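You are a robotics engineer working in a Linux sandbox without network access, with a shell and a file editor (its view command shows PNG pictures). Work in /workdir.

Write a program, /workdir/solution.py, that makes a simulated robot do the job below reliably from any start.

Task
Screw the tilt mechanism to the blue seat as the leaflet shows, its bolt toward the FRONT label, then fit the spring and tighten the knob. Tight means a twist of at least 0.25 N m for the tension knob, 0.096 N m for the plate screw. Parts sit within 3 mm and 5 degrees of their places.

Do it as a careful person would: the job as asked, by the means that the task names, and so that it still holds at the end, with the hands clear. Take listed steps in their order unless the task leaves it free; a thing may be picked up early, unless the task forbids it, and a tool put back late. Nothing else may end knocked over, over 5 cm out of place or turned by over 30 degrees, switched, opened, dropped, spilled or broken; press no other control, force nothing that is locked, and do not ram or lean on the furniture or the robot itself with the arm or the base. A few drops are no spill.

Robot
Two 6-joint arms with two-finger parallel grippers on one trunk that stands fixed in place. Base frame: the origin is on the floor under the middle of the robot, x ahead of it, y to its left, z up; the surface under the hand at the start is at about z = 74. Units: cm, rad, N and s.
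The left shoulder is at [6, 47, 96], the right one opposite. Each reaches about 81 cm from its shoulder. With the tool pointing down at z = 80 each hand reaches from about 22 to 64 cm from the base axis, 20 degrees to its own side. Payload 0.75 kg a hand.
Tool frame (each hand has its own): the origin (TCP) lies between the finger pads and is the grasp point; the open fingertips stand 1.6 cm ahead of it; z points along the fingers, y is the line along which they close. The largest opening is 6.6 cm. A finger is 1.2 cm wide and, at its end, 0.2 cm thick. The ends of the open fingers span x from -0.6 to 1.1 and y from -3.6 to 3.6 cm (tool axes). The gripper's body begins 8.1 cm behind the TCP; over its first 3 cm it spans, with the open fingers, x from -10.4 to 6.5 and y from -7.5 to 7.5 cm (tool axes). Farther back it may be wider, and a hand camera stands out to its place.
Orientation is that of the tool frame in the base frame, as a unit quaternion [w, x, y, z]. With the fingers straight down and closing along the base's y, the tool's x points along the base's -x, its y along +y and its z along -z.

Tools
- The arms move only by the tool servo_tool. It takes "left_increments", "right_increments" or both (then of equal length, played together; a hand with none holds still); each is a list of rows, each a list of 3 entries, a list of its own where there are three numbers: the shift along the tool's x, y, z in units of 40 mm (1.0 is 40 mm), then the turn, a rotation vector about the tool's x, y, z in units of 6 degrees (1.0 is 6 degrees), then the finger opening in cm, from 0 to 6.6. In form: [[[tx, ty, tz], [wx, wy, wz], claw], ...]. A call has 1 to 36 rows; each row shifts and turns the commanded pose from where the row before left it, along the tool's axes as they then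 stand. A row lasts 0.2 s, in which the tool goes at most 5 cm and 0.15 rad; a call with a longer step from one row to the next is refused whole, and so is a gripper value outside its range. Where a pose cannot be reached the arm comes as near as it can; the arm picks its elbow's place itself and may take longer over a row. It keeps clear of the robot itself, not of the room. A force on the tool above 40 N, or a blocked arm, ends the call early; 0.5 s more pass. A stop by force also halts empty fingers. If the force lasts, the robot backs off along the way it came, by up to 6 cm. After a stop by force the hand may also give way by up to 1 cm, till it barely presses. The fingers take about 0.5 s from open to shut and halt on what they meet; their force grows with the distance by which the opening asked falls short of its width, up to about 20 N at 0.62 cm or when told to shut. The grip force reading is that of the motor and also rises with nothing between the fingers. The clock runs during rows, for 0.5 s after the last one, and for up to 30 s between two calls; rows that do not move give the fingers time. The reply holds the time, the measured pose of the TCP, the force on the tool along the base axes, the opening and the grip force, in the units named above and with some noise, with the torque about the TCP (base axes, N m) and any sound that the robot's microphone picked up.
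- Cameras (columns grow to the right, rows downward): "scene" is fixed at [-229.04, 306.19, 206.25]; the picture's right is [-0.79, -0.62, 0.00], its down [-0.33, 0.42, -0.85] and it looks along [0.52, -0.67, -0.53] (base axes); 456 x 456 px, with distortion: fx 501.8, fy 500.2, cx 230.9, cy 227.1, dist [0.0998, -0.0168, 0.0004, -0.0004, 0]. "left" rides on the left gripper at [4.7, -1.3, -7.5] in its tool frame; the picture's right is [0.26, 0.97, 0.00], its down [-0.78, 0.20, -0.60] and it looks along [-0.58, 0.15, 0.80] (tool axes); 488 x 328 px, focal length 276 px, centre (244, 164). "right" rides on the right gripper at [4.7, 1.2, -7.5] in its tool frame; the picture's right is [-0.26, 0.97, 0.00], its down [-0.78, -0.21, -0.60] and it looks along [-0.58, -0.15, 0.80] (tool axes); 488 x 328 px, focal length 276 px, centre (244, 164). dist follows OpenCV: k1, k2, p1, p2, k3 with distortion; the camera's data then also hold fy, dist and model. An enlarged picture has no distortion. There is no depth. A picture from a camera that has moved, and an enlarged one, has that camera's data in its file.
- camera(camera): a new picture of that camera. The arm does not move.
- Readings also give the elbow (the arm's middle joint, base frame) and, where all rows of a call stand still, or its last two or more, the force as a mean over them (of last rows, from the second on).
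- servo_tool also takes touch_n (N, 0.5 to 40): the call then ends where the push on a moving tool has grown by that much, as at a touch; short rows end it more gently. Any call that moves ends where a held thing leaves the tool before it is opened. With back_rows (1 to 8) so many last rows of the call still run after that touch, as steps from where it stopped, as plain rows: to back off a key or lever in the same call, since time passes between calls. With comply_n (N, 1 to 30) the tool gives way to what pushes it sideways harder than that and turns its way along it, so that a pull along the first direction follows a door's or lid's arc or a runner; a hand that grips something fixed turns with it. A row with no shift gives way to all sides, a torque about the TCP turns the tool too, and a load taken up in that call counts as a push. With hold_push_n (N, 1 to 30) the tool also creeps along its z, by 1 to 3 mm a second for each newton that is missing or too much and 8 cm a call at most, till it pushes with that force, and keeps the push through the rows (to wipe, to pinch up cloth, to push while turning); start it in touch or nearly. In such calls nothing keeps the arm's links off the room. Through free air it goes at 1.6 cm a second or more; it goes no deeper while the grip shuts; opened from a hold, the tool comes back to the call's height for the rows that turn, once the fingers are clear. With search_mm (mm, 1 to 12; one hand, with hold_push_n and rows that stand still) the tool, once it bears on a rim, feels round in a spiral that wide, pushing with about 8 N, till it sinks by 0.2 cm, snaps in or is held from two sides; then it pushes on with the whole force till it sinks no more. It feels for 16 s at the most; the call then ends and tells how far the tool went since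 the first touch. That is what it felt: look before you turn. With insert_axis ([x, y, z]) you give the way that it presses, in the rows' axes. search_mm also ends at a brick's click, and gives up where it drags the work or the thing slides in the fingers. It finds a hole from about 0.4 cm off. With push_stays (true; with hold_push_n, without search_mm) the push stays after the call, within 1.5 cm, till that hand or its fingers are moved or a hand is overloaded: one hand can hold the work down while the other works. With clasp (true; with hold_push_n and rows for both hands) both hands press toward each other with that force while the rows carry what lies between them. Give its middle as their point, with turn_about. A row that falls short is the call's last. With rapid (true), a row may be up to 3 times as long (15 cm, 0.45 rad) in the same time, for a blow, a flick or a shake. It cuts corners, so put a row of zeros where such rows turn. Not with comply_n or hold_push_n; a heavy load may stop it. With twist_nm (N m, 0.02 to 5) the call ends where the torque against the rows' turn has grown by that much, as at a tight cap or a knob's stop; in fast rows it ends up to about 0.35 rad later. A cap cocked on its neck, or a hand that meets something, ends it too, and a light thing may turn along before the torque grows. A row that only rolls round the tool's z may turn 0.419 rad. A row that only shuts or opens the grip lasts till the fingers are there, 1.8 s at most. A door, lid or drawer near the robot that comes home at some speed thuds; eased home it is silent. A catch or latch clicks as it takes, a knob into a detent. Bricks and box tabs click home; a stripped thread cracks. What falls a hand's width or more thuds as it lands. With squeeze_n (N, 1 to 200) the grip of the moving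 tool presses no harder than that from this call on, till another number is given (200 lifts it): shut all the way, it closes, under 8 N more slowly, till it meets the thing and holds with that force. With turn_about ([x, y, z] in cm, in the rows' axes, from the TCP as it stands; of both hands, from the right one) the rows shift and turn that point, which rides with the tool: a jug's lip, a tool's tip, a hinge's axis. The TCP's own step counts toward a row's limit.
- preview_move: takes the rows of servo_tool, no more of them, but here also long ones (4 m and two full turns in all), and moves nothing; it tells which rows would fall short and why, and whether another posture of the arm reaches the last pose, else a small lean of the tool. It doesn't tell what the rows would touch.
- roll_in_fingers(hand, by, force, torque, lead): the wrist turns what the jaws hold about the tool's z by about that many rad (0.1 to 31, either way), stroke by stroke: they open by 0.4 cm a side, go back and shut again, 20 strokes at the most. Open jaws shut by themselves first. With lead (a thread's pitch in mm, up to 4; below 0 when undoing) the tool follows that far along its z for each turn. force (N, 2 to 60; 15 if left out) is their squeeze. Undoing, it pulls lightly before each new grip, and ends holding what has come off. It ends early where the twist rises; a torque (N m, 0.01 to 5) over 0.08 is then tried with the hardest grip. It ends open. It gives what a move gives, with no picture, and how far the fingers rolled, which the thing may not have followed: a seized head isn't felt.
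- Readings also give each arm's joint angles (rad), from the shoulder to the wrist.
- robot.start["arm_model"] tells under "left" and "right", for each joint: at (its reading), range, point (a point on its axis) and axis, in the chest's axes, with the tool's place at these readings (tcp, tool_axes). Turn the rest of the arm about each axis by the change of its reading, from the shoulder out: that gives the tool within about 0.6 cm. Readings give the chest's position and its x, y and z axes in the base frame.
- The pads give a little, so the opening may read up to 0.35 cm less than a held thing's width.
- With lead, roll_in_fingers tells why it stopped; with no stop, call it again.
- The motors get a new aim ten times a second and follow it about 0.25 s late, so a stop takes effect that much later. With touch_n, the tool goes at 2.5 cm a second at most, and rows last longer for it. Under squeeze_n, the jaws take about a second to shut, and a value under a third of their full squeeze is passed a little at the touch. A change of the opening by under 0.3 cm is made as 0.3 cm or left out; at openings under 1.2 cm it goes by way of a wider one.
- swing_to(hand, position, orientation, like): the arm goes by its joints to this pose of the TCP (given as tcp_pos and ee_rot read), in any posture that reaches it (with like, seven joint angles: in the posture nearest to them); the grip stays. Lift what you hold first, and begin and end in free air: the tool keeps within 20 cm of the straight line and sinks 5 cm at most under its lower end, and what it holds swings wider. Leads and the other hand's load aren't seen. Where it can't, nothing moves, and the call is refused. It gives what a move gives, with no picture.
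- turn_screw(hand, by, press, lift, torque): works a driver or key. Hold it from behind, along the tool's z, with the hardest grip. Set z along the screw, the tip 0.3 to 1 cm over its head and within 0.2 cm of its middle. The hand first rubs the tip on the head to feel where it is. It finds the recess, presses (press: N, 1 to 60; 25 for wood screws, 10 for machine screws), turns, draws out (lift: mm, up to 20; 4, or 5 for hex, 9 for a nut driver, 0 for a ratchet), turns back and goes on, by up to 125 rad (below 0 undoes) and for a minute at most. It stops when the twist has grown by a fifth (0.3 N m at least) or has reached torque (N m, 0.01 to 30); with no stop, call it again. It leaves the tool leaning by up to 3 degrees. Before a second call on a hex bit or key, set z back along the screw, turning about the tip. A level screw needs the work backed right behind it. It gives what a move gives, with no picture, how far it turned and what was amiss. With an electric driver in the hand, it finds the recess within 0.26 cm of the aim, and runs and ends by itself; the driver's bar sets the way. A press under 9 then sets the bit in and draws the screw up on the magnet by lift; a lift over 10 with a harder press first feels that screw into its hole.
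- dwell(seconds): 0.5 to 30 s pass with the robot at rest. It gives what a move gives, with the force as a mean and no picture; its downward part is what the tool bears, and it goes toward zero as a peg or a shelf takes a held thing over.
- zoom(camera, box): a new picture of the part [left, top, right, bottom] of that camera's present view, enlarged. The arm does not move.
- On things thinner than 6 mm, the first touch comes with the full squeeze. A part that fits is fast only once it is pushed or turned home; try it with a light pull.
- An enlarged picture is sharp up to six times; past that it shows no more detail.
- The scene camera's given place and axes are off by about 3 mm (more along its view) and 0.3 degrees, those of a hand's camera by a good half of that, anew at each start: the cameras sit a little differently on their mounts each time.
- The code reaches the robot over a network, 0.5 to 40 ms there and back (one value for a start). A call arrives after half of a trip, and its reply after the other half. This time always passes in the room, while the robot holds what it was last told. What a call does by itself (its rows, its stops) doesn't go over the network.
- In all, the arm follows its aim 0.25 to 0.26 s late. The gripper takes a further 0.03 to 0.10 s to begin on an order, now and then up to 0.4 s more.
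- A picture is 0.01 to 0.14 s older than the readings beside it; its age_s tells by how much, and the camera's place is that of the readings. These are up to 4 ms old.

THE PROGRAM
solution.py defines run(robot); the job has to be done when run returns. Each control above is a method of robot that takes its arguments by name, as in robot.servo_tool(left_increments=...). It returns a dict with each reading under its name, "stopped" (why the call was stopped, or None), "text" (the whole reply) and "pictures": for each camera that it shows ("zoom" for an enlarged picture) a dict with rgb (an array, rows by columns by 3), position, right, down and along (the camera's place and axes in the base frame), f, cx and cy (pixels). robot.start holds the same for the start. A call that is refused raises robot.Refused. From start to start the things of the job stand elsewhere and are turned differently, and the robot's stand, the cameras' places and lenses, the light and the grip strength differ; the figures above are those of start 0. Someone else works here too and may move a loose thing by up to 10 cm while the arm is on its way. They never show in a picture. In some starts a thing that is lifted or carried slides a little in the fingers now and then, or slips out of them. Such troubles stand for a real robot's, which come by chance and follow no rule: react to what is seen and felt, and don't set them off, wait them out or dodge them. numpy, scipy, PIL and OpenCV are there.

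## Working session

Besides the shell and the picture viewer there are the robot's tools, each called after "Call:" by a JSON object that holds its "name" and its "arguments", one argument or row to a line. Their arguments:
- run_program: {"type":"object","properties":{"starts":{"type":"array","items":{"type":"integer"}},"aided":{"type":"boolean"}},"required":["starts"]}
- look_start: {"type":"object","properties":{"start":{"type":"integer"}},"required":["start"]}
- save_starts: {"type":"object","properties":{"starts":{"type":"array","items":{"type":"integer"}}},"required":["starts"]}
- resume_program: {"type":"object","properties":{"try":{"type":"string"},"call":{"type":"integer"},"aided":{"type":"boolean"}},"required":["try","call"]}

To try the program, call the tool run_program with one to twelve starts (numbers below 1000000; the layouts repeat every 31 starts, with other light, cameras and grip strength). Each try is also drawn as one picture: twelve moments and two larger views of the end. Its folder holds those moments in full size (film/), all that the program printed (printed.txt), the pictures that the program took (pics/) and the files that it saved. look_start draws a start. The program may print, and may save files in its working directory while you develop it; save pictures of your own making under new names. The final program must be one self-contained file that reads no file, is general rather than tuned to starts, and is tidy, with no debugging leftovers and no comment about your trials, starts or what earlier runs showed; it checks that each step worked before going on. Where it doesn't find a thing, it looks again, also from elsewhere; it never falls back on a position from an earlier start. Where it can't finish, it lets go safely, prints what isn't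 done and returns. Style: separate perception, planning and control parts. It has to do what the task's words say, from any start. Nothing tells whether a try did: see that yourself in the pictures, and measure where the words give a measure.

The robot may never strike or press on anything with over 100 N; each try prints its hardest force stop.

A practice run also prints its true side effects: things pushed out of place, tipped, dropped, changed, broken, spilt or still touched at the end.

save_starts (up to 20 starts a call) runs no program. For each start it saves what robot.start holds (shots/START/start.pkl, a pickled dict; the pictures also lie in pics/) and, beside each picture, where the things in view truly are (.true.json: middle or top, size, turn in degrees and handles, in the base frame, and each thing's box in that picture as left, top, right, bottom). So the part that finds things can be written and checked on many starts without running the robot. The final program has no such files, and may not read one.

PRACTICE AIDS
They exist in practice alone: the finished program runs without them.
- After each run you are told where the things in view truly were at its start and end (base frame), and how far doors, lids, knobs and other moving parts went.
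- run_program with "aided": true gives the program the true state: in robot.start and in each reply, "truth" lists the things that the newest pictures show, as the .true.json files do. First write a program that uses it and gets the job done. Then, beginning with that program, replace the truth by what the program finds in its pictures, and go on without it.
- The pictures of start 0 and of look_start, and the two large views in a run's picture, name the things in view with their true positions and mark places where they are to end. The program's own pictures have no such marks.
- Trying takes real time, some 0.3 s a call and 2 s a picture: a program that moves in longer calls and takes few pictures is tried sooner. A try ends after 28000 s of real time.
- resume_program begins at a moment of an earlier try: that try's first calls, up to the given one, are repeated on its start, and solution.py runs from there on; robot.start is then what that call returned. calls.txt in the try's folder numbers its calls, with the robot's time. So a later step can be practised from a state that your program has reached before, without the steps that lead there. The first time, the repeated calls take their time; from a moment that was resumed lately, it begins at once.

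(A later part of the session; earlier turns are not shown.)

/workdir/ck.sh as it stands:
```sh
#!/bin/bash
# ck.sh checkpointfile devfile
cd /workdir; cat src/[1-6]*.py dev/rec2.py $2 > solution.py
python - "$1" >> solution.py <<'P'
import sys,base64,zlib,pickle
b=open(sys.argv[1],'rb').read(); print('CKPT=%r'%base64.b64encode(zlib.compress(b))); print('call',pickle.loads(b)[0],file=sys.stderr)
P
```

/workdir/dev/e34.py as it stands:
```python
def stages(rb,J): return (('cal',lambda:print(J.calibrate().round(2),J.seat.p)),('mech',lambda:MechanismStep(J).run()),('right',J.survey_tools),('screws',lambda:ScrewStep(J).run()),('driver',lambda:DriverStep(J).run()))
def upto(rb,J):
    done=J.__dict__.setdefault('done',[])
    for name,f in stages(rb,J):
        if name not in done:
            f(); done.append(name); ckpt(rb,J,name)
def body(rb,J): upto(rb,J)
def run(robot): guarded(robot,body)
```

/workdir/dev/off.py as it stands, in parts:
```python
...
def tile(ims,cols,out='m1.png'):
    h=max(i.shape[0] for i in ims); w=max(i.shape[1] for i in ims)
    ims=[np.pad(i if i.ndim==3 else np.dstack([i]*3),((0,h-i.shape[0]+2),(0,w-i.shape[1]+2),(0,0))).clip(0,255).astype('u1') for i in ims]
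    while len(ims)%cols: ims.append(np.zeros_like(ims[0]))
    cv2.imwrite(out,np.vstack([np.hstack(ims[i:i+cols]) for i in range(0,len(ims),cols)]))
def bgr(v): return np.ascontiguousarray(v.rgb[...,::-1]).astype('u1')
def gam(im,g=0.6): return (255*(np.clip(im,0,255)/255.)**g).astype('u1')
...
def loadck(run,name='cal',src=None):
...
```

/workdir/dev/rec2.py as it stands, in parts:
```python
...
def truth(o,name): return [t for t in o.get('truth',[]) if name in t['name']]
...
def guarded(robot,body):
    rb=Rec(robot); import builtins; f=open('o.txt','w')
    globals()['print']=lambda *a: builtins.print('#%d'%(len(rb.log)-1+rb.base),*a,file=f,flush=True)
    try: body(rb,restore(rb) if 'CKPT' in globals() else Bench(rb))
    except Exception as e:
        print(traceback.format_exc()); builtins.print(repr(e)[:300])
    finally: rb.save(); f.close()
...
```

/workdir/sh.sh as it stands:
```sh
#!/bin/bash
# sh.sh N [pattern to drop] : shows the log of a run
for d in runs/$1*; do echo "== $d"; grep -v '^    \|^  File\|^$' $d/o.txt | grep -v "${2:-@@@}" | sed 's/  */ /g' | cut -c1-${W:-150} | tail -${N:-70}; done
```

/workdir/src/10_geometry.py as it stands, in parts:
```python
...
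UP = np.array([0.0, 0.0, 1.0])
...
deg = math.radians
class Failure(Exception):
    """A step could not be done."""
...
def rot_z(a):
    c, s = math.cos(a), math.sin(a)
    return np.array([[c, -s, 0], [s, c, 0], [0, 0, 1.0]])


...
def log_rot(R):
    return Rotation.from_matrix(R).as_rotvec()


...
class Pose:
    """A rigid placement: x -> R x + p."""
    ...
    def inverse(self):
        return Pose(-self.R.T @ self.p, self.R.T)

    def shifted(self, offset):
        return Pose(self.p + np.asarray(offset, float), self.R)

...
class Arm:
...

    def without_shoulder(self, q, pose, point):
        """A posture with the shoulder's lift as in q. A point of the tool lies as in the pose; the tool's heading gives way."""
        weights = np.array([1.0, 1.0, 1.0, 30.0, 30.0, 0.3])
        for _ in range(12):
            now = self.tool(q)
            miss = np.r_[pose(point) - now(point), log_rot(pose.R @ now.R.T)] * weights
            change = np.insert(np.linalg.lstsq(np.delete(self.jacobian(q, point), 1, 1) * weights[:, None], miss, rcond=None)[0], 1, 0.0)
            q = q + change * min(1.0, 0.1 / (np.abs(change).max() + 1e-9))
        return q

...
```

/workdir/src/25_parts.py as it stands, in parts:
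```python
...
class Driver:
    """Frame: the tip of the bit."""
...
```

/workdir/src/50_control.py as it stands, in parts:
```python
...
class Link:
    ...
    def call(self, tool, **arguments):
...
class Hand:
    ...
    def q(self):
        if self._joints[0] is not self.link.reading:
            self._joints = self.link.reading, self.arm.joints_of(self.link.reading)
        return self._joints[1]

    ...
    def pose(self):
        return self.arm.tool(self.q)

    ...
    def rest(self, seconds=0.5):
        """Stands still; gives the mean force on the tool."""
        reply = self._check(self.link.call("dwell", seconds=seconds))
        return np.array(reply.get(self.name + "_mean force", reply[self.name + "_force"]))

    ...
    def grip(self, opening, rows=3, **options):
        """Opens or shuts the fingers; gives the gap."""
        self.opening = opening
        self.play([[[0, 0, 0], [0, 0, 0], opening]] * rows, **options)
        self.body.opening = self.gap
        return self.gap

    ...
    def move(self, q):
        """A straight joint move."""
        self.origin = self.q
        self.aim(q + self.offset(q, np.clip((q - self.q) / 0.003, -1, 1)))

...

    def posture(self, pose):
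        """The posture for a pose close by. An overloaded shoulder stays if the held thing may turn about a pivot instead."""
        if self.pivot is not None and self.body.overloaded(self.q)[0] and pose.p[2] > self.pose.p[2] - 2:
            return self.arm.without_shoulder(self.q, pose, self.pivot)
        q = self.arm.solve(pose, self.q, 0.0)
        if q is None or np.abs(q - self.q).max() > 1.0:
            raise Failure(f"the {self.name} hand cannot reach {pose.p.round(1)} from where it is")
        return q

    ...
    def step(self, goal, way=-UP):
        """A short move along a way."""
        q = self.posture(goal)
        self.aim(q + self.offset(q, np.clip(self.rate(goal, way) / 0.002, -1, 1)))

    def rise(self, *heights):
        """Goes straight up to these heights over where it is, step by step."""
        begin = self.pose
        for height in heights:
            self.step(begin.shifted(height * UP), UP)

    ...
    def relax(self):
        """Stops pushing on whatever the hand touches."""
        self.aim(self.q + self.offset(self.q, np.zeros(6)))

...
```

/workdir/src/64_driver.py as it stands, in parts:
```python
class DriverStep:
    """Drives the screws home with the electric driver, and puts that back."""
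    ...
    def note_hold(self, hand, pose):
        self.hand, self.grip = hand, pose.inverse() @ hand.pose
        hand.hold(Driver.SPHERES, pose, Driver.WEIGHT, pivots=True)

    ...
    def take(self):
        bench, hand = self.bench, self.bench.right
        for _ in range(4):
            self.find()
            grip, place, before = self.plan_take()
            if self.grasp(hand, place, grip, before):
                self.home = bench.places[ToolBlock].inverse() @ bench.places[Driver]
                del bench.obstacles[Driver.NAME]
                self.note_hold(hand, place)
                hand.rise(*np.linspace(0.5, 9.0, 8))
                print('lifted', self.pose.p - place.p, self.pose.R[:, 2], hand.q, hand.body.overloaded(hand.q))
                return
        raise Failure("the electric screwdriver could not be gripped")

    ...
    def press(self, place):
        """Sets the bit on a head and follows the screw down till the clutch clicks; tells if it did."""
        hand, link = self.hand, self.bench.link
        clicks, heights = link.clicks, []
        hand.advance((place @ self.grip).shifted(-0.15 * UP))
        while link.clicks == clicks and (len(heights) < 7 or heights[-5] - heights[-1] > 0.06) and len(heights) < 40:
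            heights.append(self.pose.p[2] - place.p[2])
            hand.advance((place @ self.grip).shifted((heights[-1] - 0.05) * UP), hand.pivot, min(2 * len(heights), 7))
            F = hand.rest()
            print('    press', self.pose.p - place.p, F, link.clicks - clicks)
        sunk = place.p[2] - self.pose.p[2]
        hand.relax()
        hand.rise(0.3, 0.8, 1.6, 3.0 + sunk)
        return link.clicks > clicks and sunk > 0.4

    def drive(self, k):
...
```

View /workdir/runs/068_start0/film.png

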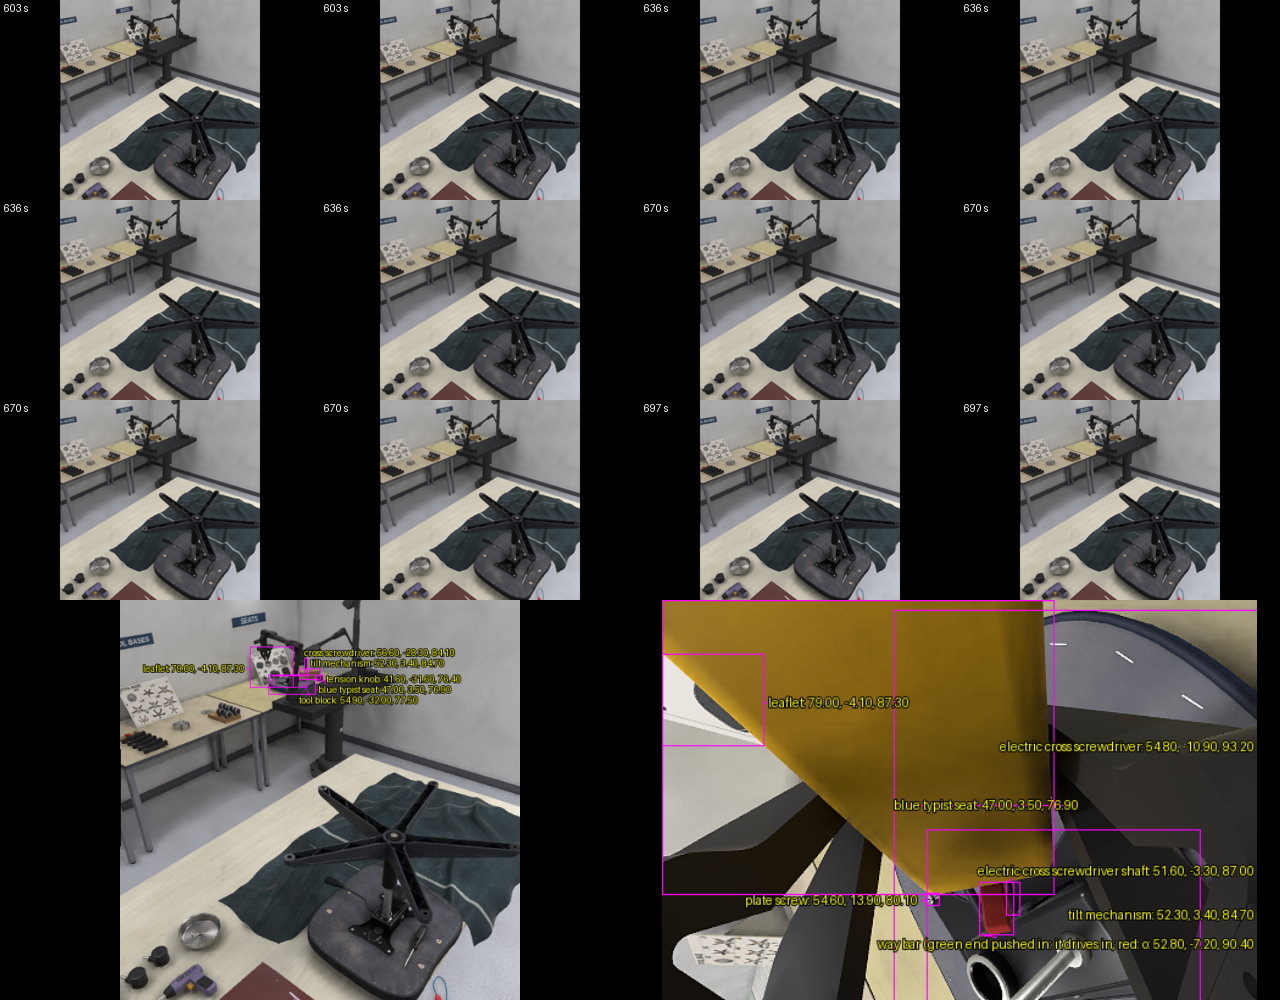

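```bash
cd /workdir && cat dev/e34.py - > dev/e38.py <<'P'
TW=3
def body(rb,J):
    D=DriverStep(J); h=J.right; h.opening=0; h.body.opening=4.16; h.command=h.q
    D.note_hold(h,h.pose@Driver.grip(14.3,1).inverse()); P0=D.pose
    def show(t):
        F=h.rest(); o=J.link.reading; print(t,D.pose.p-P0.p,np.degrees(log_rot(D.pose.R@P0.R.T)).round(2),F,o['right_torque'],h.gap)
    def look():
        o=J.link.call('camera',camera='right'); print([(x['centre'],x['yaw']) for x in truth(o,'plate screw') if x['centre'][1]<0 and x['centre'][0]<45],[(x['centre'],x.get('yaw'),x.get('tilt'),x.get('now')) for x in truth(o,'electric')])
    look(); h.relax(); show('relaxed'); look()
    P=D.pose
    h.move(h.posture(P@Pose(R=rot_z(deg(TW)))@D.grip)); show('twisted'); look()
    b=h.pose
    for z in (0.3,0.8,1.6):
        h.step(b.shifted(z*UP),UP); show(z)
    look()
def run(robot): guarded(robot,body)
P
./ck.sh runs/064_start0/screws.ck dev/e38.py
```

```text
call 554
```

Call:
{"name": "resume_program", "arguments": {
  "try": "068_start0",
  "call": 614,
  "aided": true
}}

```text
start 0: the program ran to its end; ended at 668 s after 14 calls; force stops 0; side effects: ty drivers power is still touched; picture: runs/069_start0/film.png
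truly, at the start (base frame, cm): blue typist seat middle [47.0, 3.5, 76.9], turned -90.0 degrees; tilt mechanism middle [47.9, 42.5, 78.9], turned -103.0 degrees; tension knob middle [41.6, -31.6, 76.4], turned -64.0 degrees; plate screw middle [33.4, -34.1, 76.2], turned -84.0 degrees; electric cross screwdriver middle [53.2, -35.9, 89.9], turned -114.0 degrees; way bar (green end pushed in: it drives in; red: o middle [52.7, -35.7, 84.8], slid to 0.5 (shut -0.5, open 0.5); cross screwdriver middle [56.6, -28.3, 84.1], turned -114.0 degrees; screw block middle [32.9, -28.9, 75.0], turned -84.0 degrees; tool block middle [54.9, -32.0, 77.5], turned -114.0 degrees
truly, at the end (base frame, cm): blue typist seat middle [47.0, 3.5, 76.9], turned -91.0 degrees; tilt mechanism middle [52.3, 3.4, 84.7], turned -90.0 degrees; tension knob middle [41.6, -31.6, 76.4], turned -64.0 degrees; plate screw middle [39.4, -6.9, 79.5], turned -148.0 degrees; electric cross screwdriver middle [39.4, -6.7, 97.2], turned -52.0 degrees; way bar (green end pushed in: it drives in; red: o middle [39.1, -7.0, 92.2], slid to 0.5 (shut -0.5, open 0.5); electric cross screwdriver shaft middle [39.5, -6.7, 86.8], turned to -2258.7 degrees (shut 0.0, open 360.0); tool block middle [54.9, -32.0, 77.5], turned -114.0 degrees; leaflet middle [79.0, -4.1, 87.3], turned -93.0 degrees
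truly, parts that move: way bar (green end pushed in: it drives in; red: o slides from -5 (shut) to 5 (open) mm: 5 at the start, 5 to 5 on the way, 5 at the end; electric cross screwdriver shaft turns from 0 (shut) to 360 (open) degrees: -2258.7 at the start, -2258.7 to -2258.7 on the way, -2258.7 at the end
```

```bash
cd /workdir; W=220 N=150 ./sh.sh 069
```

```text
== runs/069_start0
#555 [([39.4, -6.9, 79.5], -148.0)] [([39.4, -6.9, 95.5], -55.0, 0, None), ([39.4, -6.9, 85.1], None, None, -2258.7)]
#557 relaxed [-0.049 0.065 0.015] [-0.09 -0.21 0.14] [-0.55 -0.6 -4.38] [-0.09, 0.12, 0.02] 4.19
#558 [([39.4, -6.9, 79.5], -148.0)] [([39.3, -6.8, 95.5], -55.0, 1, None), ([39.4, -6.9, 85.1], None, None, -2258.7)]
#560 twisted [0.037 0.107 0.016] [ 0.13 -0.25 3.22] [ 2.96 4.33 -6.63] [0.21, -0.19, -0.08] 4.19
#561 [([39.4, -6.9, 79.5], -148.0)] [([39.4, -6.8, 95.5], -52.0, 0, None), ([39.4, -6.9, 85.1], None, None, -2258.7)]
#563 0.3 [0.034 0.246 0.325] [ 0.34 -0.06 3.21] [ 0.38 0.26 -6.09] [-0.01, -0.01, 0.02] 4.16
#565 0.8 [0.071 0.338 0.888] [ 0.45 -0.12 3.25] [ 0. -0.15 -6.79] [0.06, -0.08, -0.01] 4.16
#567 1.6 [0.06 0.356 1.693] [ 0.51 -0.17 3.3 ] [ 0.18 0.48 -6.72] [0.04, -0.06, 0.01] 4.16
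#568 [([39.4, -6.9, 79.5], -148.0)] [([39.4, -6.7, 97.2], -52.0, 1, None), ([39.5, -6.7, 86.8], None, None, -2258.7)]
#568 real 12 s, 15 calls
```

```bash
cd /workdir && cat > dev/ed.py <<'P'
def sub(f,a,b,n=1):
    import glob
    f=glob.glob('/workdir/src/%s*.py'%f)[0] if len(f)==2 else f
    s=open(f).read(); assert a in s,(f,a); open(f,'w').write(s.replace(a,b,n))
def cut(f,a,b,new=''):
    import glob
    f=glob.glob('/workdir/src/%s*.py'%f)[0] if len(f)==2 else f
    s=open(f).read(); i=s.index(a); j=s.index(b,i+1) if b else len(s); open(f,'w').write(s[:i]+new+s[j:])
P
python - <<'P'
exec(open('dev/ed.py').read())
sub('10','''    def without_shoulder(self, q, pose, point):
        """A posture with the shoulder's lift as in q. A point of the tool lies as in the pose; the tool's heading gives way."""
        weights = np.array([1.0, 1.0, 1.0, 30.0, 30.0, 0.3])''','''    def without_shoulder(self, q, pose, point, swivel):
        """A posture with the shoulder's lift as in q, in which a point of the tool lies as in a pose.

        The tool tilts as little as needed, or, with swivel, turns about the vertical instead.
        """
        weights = np.array([1.0, 1.0, 1.0, 20.0, 20.0, 0.3]) if swivel else np.array([1.0, 1.0, 1.0, 1.0, 1.0, 1.0])''')
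sub('50','def posture(self, pose):','def posture(self, pose, swivel=False):')
sub('50','pose, self.pivot)','pose, self.pivot, swivel)')
sub('64','''                hand.rise(*np.linspace(0.5, 9.0, 8))
''','''                for height in np.linspace(0.5, 9.0, 8):
                    hand.move(hand.posture((place @ self.grip).shifted(height * UP), swivel=True))
''')
sub('64','''        hand.relax()
        hand.rise(0.3, 0.8, 1.6, 3.0 + sunk)
        return link.clicks > clicks and sunk > 0.4
''','''        self.draw_out()
        return link.clicks > clicks and sunk > 0.4

    def draw_out(self):
        """Lifts the bit from the head, after turning back within its play so that it does not bind."""
        hand, seated = self.hand, self.pose
        for twist in (3, 6, 0, 9):
            hand.relax()
            hand.move(hand.posture(seated @ Pose(R=rot_z(deg(twist))) @ self.grip))
            hand.rise(0.3, 0.7)
            print('    out', twist, self.pose.p - seated.p, self.pose.yaw - seated.yaw)
            if self.pose.p[2] > seated.p[2] + 0.4:
                return hand.rise(1.0, 3.2)
        raise Failure("the bit sticks in a screw")
''')
P
./ck.sh runs/064_start0/screws.ck dev/e34.py
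```

```text
call 554
```

Call:
{"name": "resume_program", "arguments": {
  "try": "064_start0",
  "call": 554
}}

```text
start 0: the program ran to its end; ended at 834 s after 257 calls; force stops 0; side effects: none; picture: runs/070_start0/film.png
truly, at the start (base frame, cm): blue typist seat middle [47.0, 3.5, 76.9], turned -90.0 degrees; tilt mechanism middle [47.9, 42.5, 78.9], turned -103.0 degrees; tension knob middle [41.6, -31.6, 76.4], turned -64.0 degrees; plate screw middle [33.4, -34.1, 76.2], turned -84.0 degrees; electric cross screwdriver middle [53.2, -35.9, 89.9], turned -114.0 degrees; way bar (green end pushed in: it drives in; red: o middle [52.7, -35.7, 84.8], slid to 0.5 (shut -0.5, open 0.5); cross screwdriver middle [56.6, -28.3, 84.1], turned -114.0 degrees; screw block middle [32.9, -28.9, 75.0], turned -84.0 degrees; tool block middle [54.9, -32.0, 77.5], turned -114.0 degrees
truly, at the end (base frame, cm): blue typist seat middle [47.0, 3.5, 76.9], turned -91.0 degrees; tilt mechanism middle [52.3, 3.4, 84.7], turned -90.0 degrees; tension knob middle [41.6, -31.6, 76.4], turned -64.0 degrees; electric cross screwdriver middle [53.4, -36.1, 89.9], turned -107.0 degrees; way bar (green end pushed in: it drives in; red: o middle [52.9, -35.9, 84.9], slid to 0.5 (shut -0.5, open 0.5); cross screwdriver middle [56.5, -28.2, 84.1], turned -114.0 degrees; electric cross screwdriver shaft middle [53.2, -36.0, 79.5], turned to -9173.7 degrees (shut 0.0, open 360.0); tool block middle [54.9, -32.0, 77.5], turned -114.0 degrees; leaflet middle [79.0, -4.1, 87.3], turned -93.0 degrees
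truly, parts that move: way bar (green end pushed in: it drives in; red: o slides from -5 (shut) to 5 (open) mm: 5 at the start, 5 to 5 on the way, 5 at the end; electric cross screwdriver shaft turns from 0 (shut) to 360 (open) degrees: -0.3 at the start, -9173.7 to -0.3 on the way, -9173.7 at the end
```

```bash
cd /workdir && W=170 N=150 ./sh.sh 070 'press.* 0$'
```

```text
== runs/070_start0
#564 driver None
#564 driver (array([-0.117, -0.048, -0. ]), 0.003494387983399072)
#575 gap 4.16 [ 0.567 0.508 2.086 -2.005 1.083 -0.463] [ 0.091 0.12 -0.058]
#583 lifted [0.115 0.115 8.967] [-0.004 -0. 1. ] [ 0.57 0.274 2.06 -1.852 1.002 -0.749] [False]
#583 drive right 3 (np.float64(0.0), array([ 1.033, 0.234, 2.102, -2.399, 0.666, -0.491]), array([False]))
#588 body 0.88
#589 bit 0.73 [ 0.007 -0.042 0.001]
#589 look [-0.02 0.078 -0.039] [ 0.682 -0.323 0.53 ]
#589 head 0.84 [-0.06 0.02 0. ]
#594 hover 0.029373030642993875 [-0.023 0.019 0.371]
#611 press [ 0.06 -0.095 -0.921] [1.56 0.89 7.1 ] 1
#615 out 3 [0.012 0.192 0.614] 0.0537543974905621
#617 drive right 0 (np.float64(0.0), array([ 0.753, 0.484, 1.666, -2.592, 0.395, -0.431]), array([False]))
#618 REFUSED swing_to it found no way there; nothing moved
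#620 REFUSED swing_to it found no way there; nothing moved
#620 REFUSED swing_to it found no way there; nothing moved
#622 REFUSED swing_to it found no way there; nothing moved
#627 body 0.86
#628 bit 0.63 [ 0.013 -0.008 0. ]
#628 look [-0.018 -0.057 0.015] [-0.357 0.091 0.047]
#628 head 0.82 [-0.06 -0.02 0. ]
#635 hover 0.03337569016822088 [-0.013 0.031 0.357]
#650 press [-0.002 -0.039 -0.95 ] [1.07 0.28 8.26] 1
#654 out 3 [-0.06 0.177 0.749] 0.05143231809694393
#658 body 0.86
#659 bit 0.51 [ 0.006 -0.042 0. ]
#659 look [-0.005 -0.008 -0.008] [0.018 0.021 0.321]
#662 REFUSED swing_to it found no way there; nothing moved
#662 REFUSED swing_to it found no way there; nothing moved
#665 REFUSED swing_to it found no way there; nothing moved
#665 REFUSED swing_to it found no way there; nothing moved
#670 body 0.88
#671 bit 0.62 [ 0.037 -0.089 0. ]
#671 look [ 0.031 0.006 -0.021] [ 0.176 -0.002 -0.107]
#671 handover [31.882 -0.077 86.734] [-0.003 -0.003 1. ] [ 0.737 0.367 1.765 -1.571 -1. -2.005] [ 0.868 -0.109 2.187 2.085 0.452 0.874] [ 0. 0. 18.474]
#678 gap 4.16 [0.961 0.11 1.982 2.246 0.385 0.744] [-0.044 -0.109 0.015]
#684 drive left 2 (np.float64(0.0), array([0.501, 0.02 , 2.209, 1.966, 0.735, 0.815]), array([False]))
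#687 body 0.91
#688 bit 0.46 [-0.018 0.039 -0. ]
#688 look [-0.022 0.04 0.29 ] [-0.248 -0.109 0.681]
#688 head 0.82 [0.02 0.06 0. ]
#699 hover 0.07184902383821899 [-0.058 -0.043 0.332]
#718 press [-0.063 -0.022 -0.901] [0.29 0.22 8.27] 1
#722 out 3 [0.009 0.083 0.772] 0.049787941246141554
#724 drive left 1 (np.float64(0.0), array([0.466, 0.296, 1.823, 2.182, 0.446, 0.78 ]), array([False]))
#727 body 0.92
#728 bit 0.31 [0.017 0.065 0.001]
#728 look [ 0.05 -0.149 -0.038] [-0.363 -0.176 -0.002]
#728 head 0.80 [-0.04 0.02 0. ]
#739 hover 0.023281955806544106 [-0.012 0.02 0.313]
#754 press [ 0.06 -0.077 -0.978] [-0.07 -0.76 9.02] 1
#758 out 3 [ 0.211 -0.09 0.87 ] 0.04760261205800098
#762 body 0.90
#763 bit 0.35 [0.01 0.053 0. ]
#763 look [-0.002 0.087 0.03 ] [ 0.268 -0.003 0.185]
#768 body 0.85
#769 bit 0.49 [0.001 0.09 0. ]
#769 look [-0.001 0.007 -0.062] [-0.278 0.02 -0.016]
#769 handover [31.88 -0.222 86.957] [-0.005 0.006 1. ] [0.832 0.195 1.868 1.778 0.699 1.064] [0.662 0.112 2.099 1.74 0.929 1.018] [ 0. 0. 14.007]
#776 gap 4.16 [0.806 0.257 1.946 1.85 0.805 0.983] [ 0.078 -0.003 0.036]
#782 REFUSED swing_to it found no way there; nothing moved
#788 body 0.61
#789 bit 0.70 [-0.091 0.099 -0.001]
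#789 look [ 0.145 -0.167 0.164] [-0.148 -0.452 -0.27 ]
#790 mouth 0.79 [0.03 0.03 0. ]
#799 back [ 0.125 -0.064 0.088] 0.1066024903832965
#802 checkpoint driver call 802 t 833.7 cpu 6
#802 real 234 s, 249 calls
```

```bash
cd /workdir && python - <<'P'
exec(open('dev/off.py').read())
J,V,L=loadck('runs/070_start0','screws','runs/064_start0')
tile([gam(bgr(V[k]),0.7) for k in (687,688,728,763,769,788)],3,'m1.png')
P
```

```text
(no output)
```

View /workdir/m1.png

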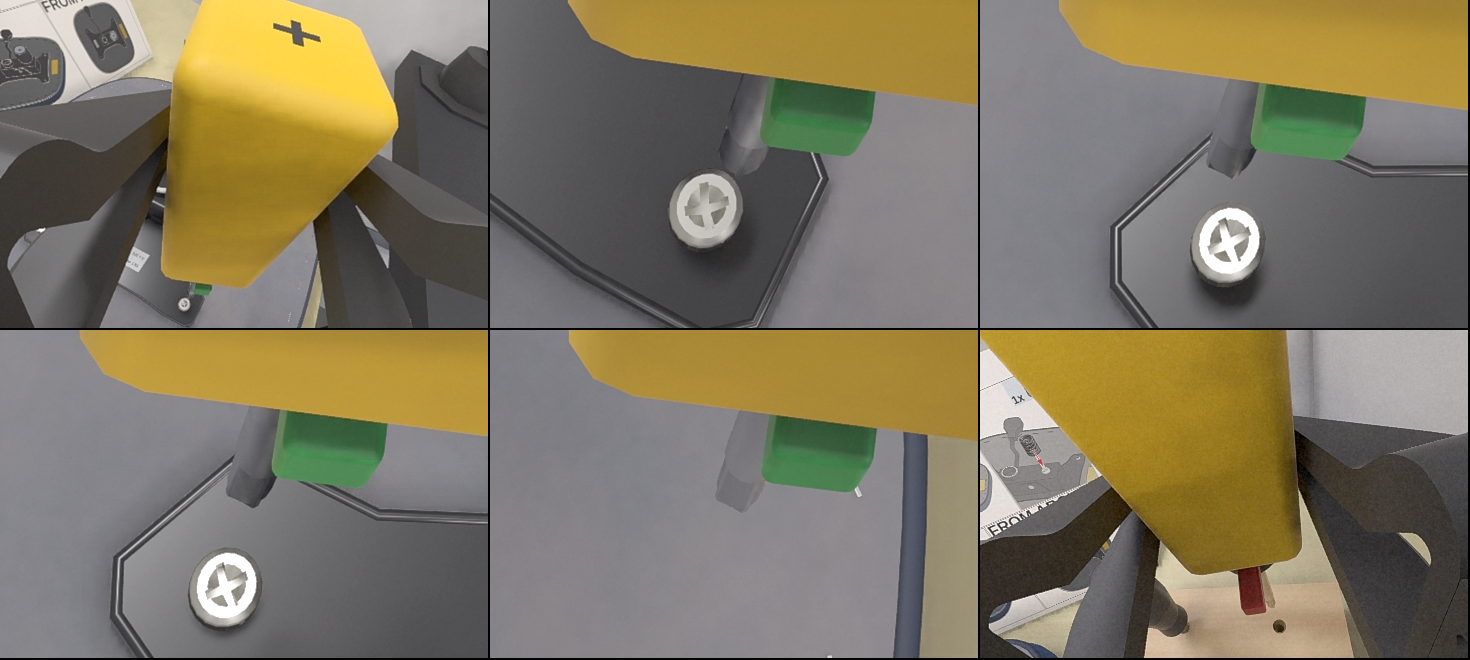

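```bash
cd /workdir && for n in 26 27 28; do echo "=== e$n"; cat dev/e$n.py; done | cut -c1-240; for r in 043 044 045; do echo == $r; cut -c1-210 runs/${r}_start8/printed.txt | sed 's/  */ /g' | tail -32; done
```

```text
=== e26
def run(robot):
    rb,link,L,R=setup(robot,8)
    try:
        S=np.array([38.0,-23.8,76]); K=np.array([37.4,-34.0,76.4]); B=np.array([41.3,-6.9,89.56])
        R.centre=np.array([0,-6,-6,0,-1,0])*1e-3; R.band=BAND0
        L.line(L.pose.shifted([0,0,10])); L.line(L.pose.shifted([0,8,0]))
        jgo(L,viewpose(L,B-[0,0,2],leaning(deg(-45),deg(40)),25))
        def look(tag,z=2.5):
            o=zoomat(L,B-[0,0,1],z); print(tag); tr(o,'spring','knob','mech')
        look('start',4)
        Rd=rot_z(deg(60))@DOWN
        jgo(R,Pose(S+[0,0,12],Rd)); R.grip(5); approach(R,Pose(S+[0,0,4.5],Rd),(0,0,0),tries=3)
        for z in (3,1.0): step(R,Pose(S+[0,0,z],Rd),way=-UP)
        R.grip(0,5); say(rb,R,'grip'); tip=np.array([0,0,R.pose.p[2]-74])
        R.line(R.pose.shifted([0,0,19])); o=zoomat(R,R.pose(tip*0.5),1.5); tr(o,'spring')
        G=lambda dz: Pose(B+[0,0,dz]-Rd@tip,Rd)
        jgo(R,G(3)); approach(R,G(1),tip,tries=3); look('hover')
        for dz in (0,-1,-2.5,-4,-4.8,-5.2,-5.5,-5.7,-5.9):
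            step(R,G(dz),tip,way=-UP); still(R); sayt(rb,R,tip,'dz %.2f'%dz)
        look('down'); step(R,R.pose); R.grip(5); look('released'); R.line(R.pose.shifted([0,0,10])); R.grip(6.6)
        Rd=rot_z(deg(90))@DOWN
        jgo(R,Pose(K+[0,0,18],Rd)); jgo(R,Pose(K+[0,0,9],Rd)); approach(R,Pose(K+[0,0,5.5],Rd),(0,0,0),tries=3); o=zoomat(R,K,1.5)
        for z in (3.5,2,1.0): step(R,Pose(K+[0,0,z],Rd),way=-UP); say(rb,R)
        R.grip(0,5); say(rb,R,'grip'); tip=np.array([0,0,R.pose.p[2]-74]); print(tip)
        R.line(R.pose.shifted([0,0,19])); o=zoomat(R,R.pose(tip*0.5),1.2); tr(o,'knob')
        Rd=rot_z(deg(60))@DOWN
        jgo(R,G(3)); approach(R,G(0.6),tip,tries=4); look('hover'); L.line(L.pose.shifted([6,0,-5])); look('hover')
    finally:
        rb.save()
=== e27
def run(robot):
    rb,link,L,R=setup(robot,8); R.opening=0
    try:
        B=np.array([41.38,-6.93,89.56]); tip=np.array([0,0,3.398])
        R.centre=np.array([0,-7,-7,0,-1,0])*1e-3; R.band=BAND0
        def look(tag,z=2.0):
            o=zoomat(L,B-[0,0,1],z); print(tag); tr(o,'spring','knob','mech')
        Rd=rot_z(deg(60))@DOWN
        G=lambda dz: Pose(B+[0,0,dz]-Rd@tip,Rd)
        approach(R,G(0.0),tip,tries=4)
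        for dz in np.arange(-0.5,-5.6,-0.4):
            step(R,G(dz),tip,way=-UP); still(R); sayt(rb,R,tip,'dz %.2f'%dz)
            if fz(R)>7: break
        look('down')
        step(R,R.pose); R.grip(6.6); look('free')
        for k in range(8):
            o=link.call('roll_in_fingers',hand='right',by=6.3,lead=1.25,torque=0.35,force=20); sayt(rb,R,tip); look('rolled')
    finally:
        rb.save()
=== e28
def run(robot):
    rb,link,L,R=setup(robot,8)
    try:
        T=np.array([32,10,100.])
        jgo(R,Pose([26,-26,108],rot_z(deg(80))@DOWN))
        jgo(R,viewpose(R,T+[0,0,9],leaning(deg(80),deg(55)),38))
        for az in (-100,-10,80,-55):
            jgo(L,Pose(T,rot_z(deg(az))@DOWN)); link.call('camera',camera='right'); say(rb,L); print(L.q)
        L.grip(0,5); link.call('camera',camera='right'); link.call('camera',camera='left'); link.call('zoom',camera='scene',box=[170,10,290,130])
        zoomat(L,L.pose([0,0,1.2]),4); L.grip(2.4,5); zoomat(L,L.pose([0,0,1.2]),3)
        jgo(L,Pose(T,rot_z(deg(-10))@DOWN)); zoomat(R,L.pose([0,0,-1]),6)
    finally:
        rb.save()
== 043
 tension knob [37.1, -34.1, 76.4] yaw 41.0 tilt 0 
#25 t89.4 dz 0.00 tip [41.33 -6.87 89.56] F [0.2, 0.18, 0.82] T [-0.08, 0.1, 0.0] gap 2.91 
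#27 t91.2 dz -1.00 tip [41.35 -6.88 88.58] F [0.3, 0.34, 0.98] T [-0.04, 0.1, 0.0] gap 2.91 
#29 t93.0 dz -2.50 tip [41.32 -6.89 87.04] F [0.49, 0.23, 1.01] T [-0.05, 0.1, 0.02] gap 2.91 
#31 t94.8 dz -4.00 tip [41.32 -6.89 85.53] F [0.23, 0.33, 0.83] T [-0.07, 0.09, -0.03] gap 2.91 
#33 t96.5 dz -4.80 tip [41.33 -6.87 84.76] F [0.19, 0.27, 0.85] T [-0.08, 0.03, -0.01] gap 2.91 
#35 t98.2 dz -5.20 tip [41.32 -6.89 84.39] F [0.48, 0.41, 1.15] T [-0.07, 0.05, 0.01] gap 2.91 
#37 t100.0 dz -5.50 tip [41.38 -6.91 84.13] F [1.19, -0.39, 1.83] T [-0.09, 0.1, -0.03] gap 2.91 
#39 t101.7 dz -5.70 tip [41.4 -6.95 83.85] F [0.5, -0.11, 1.41] T [-0.05, 0.05, -0.01] gap 2.91 
#41 t103.5 dz -5.90 tip [41.43 -6.93 83.85] F [0.98, 0.05, 10.57] T [-0.09, 0.1, -0.02] gap 2.91 
down
 tilt mechanism [46.7, -1.9, 84.7] yaw -93.0 tilt 0 
 tension spring [41.1, -7.1, 85.9] yaw -92.0 tilt 0 
 tension knob [37.1, -34.1, 76.4] yaw 41.0 tilt 0 
released
 tilt mechanism [46.7, -1.9, 84.7] yaw -93.0 tilt 0 
 tension spring [41.1, -7.1, 85.9] yaw -92.0 tilt 0 
 tension knob [37.1, -34.1, 76.4] yaw 41.0 tilt 0 
#57 right [ 37.46 -34.03 79.87] z [ 0.002 -0.001 -1. ] F [0.7, 0.5, 0.7] T [-0.01, 0.08, 0.01] gap 6.59 0.0 
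#58 right [ 37.46 -34.03 78.46] z [ 0.002 -0. -1. ] F [0.7, 0.4, 0.7] T [0.0, 0.1, -0.01] gap 6.59 0.1 
#59 right [ 37.49 -34.03 77.44] z [ 0.001 -0.002 -1. ] F [-0.7, 0.0, 1.8] T [0.01, 0.06, -0.02] gap 6.59 0.1 
#60 grip right [ 37.52 -34. 77.4 ] z [ 0.002 -0. -1. ] F [0.6, 0.3, 5.9] [0.1, 0.06, 3.9] T [-0.02, 0.24, -0.01] gap 5.21 21.8 
[0. 0. 3.398]
 tension knob [36.9, -34.1, 95.3] yaw 42.0 tilt 0 
hover
 tilt mechanism [46.7, -1.9, 84.7] yaw -93.0 tilt 0 
 tension spring [41.1, -7.1, 85.9] yaw -92.0 tilt 0 
 tension knob [41.0, -7.0, 92.5] yaw 11.0 tilt 0 
hover
 tilt mechanism [46.7, -1.9, 84.7] yaw -93.0 tilt 0 
 tension spring [41.1, -7.1, 85.9] yaw -92.0 tilt 0 
 tension knob [40.9, -7.0, 92.4] yaw 11.0 tilt 0 
== 044
 tension spring [41.1, -7.2, 85.9] yaw -92.0 tilt 0 
 tension knob [41.1, -7.3, 88.2] yaw 13.0 tilt 0 
#35 t252.5 tip [41.46 -7.08 85.55] F [2.18, 2.67, 0.24] T [-0.06, 0.06, -0.05] gap 6.57 ['fingers rolled: 6.301', 'strokes: 4']
rolled
 tilt mechanism [46.6, -2.2, 84.7] yaw -93.0 tilt 0 
 tension spring [41.0, -7.3, 85.9] yaw -92.0 tilt 0 
 tension knob [41.0, -7.4, 88.1] yaw 13.0 tilt 0 
#37 t292.9 tip [41.41 -7.27 84.59] F [-2.4, -2.2, -0.04] T [0.07, -0.07, 0.03] gap 6.55 ['fingers rolled: 6.301', 'strokes: 4']
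rolled
 tilt mechanism [46.6, -2.2, 84.7] yaw -93.0 tilt 0 
 tension spring [41.0, -7.4, 85.9] yaw -92.0 tilt 0 
 tension knob [41.0, -7.5, 87.9] yaw 14.0 tilt 0 
#39 t329.5 tip [41.38 -7.24 83.89] F [-2.22, -2.41, 0.08] T [0.04, -0.07, 0.02] gap 6.59 ['fingers rolled: 6.301', 'strokes: 4']
rolled
 tilt mechanism [46.5, -2.3, 84.7] yaw -93.0 tilt 0 
 tension spring [40.9, -7.4, 85.9] yaw -92.0 tilt 0 
 tension knob [41.0, -7.5, 87.8] yaw 13.0 tilt 0 
#41 t356.1 tip [41.21 -7.35 83.35] F [-1.05, -1.87, -0.9] T [0.07, 0.0, -0.02] gap 6.55 ['fingers rolled: 6.301', 'strokes: 4']
rolled
 tilt mechanism [46.4, -2.4, 84.7] yaw -93.0 tilt 0 
 tension spring [40.8, -7.5, 85.9] yaw -93.0 tilt 0 
 tension knob [40.8, -7.6, 87.7] yaw 13.0 tilt 0 
#43 t367.4 tip [41.21 -7.36 83.34] F [1.25, 1.71, 0.47] T [-0.06, 0.02, 0.02] gap 6.55 the twist at the wrist rose to the torque asked for ['fingers rolled: 0.122', 'strokes: 2', 'stopped: the twist at the wri
rolled
 tilt mechanism [46.4, -2.4, 84.7] yaw -93.0 tilt 0 
 tension spring [40.8, -7.5, 85.9] yaw -93.0 tilt 0 
 tension knob [40.8, -7.6, 87.7] yaw -9.0 tilt 0 
#45 t378.4 tip [40.99 -7.31 83.31] F [1.26, 1.32, 0.31] T [-0.1, 0.03, -0.02] gap 6.55 the twist at the wrist rose to the torque asked for ['fingers rolled: 0.0', 'strokes: 2', 'stopped: the twist at the wrist
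rolled
 tilt mechanism [46.3, -2.6, 84.7] yaw -96.0 tilt 0 
 tension spring [40.4, -7.5, 85.9] yaw -96.0 tilt 0 
 tension knob [40.5, -7.5, 87.7] yaw -14.0 tilt 0 
== 045
#4 left [ 32.01 10.08 100.79] z [ 0.006 -0.018 -1. ] F [3.0, -5.2, 0.6] T [0.06, 0.0, 0.01] gap 6.59 0.0 
[ 0.955 0.312 1.319 0.013 1.503 -0.863]
#6 left [31.77 10.15 99.86] z [-0.002 0.01 -1. ] F [0.0, -0.7, 1.0] T [0.06, -0.02, 0.01] gap 6.59 0.0 
[0.963 0.326 1.328 0.003 1.506 0.716]
#8 left [32.1 9.88 99.95] z [-0.001 -0.007 -1. ] F [-1.2, 2.1, -1.0] T [0.02, 0.02, -0.01] gap 6.59 0.1 
[0.956 0.331 1.318 0.011 1.498 2.285]
#10 left [ 31.97 10.2 100.09] z [ 0.001 0.005 -1. ] F [2.5, -3.9, 0.0] T [0.03, 0.06, 0.03] gap 6.59 0.1 
[ 0.958 0.325 1.323 0.004 1.508 -0.07 ]
```

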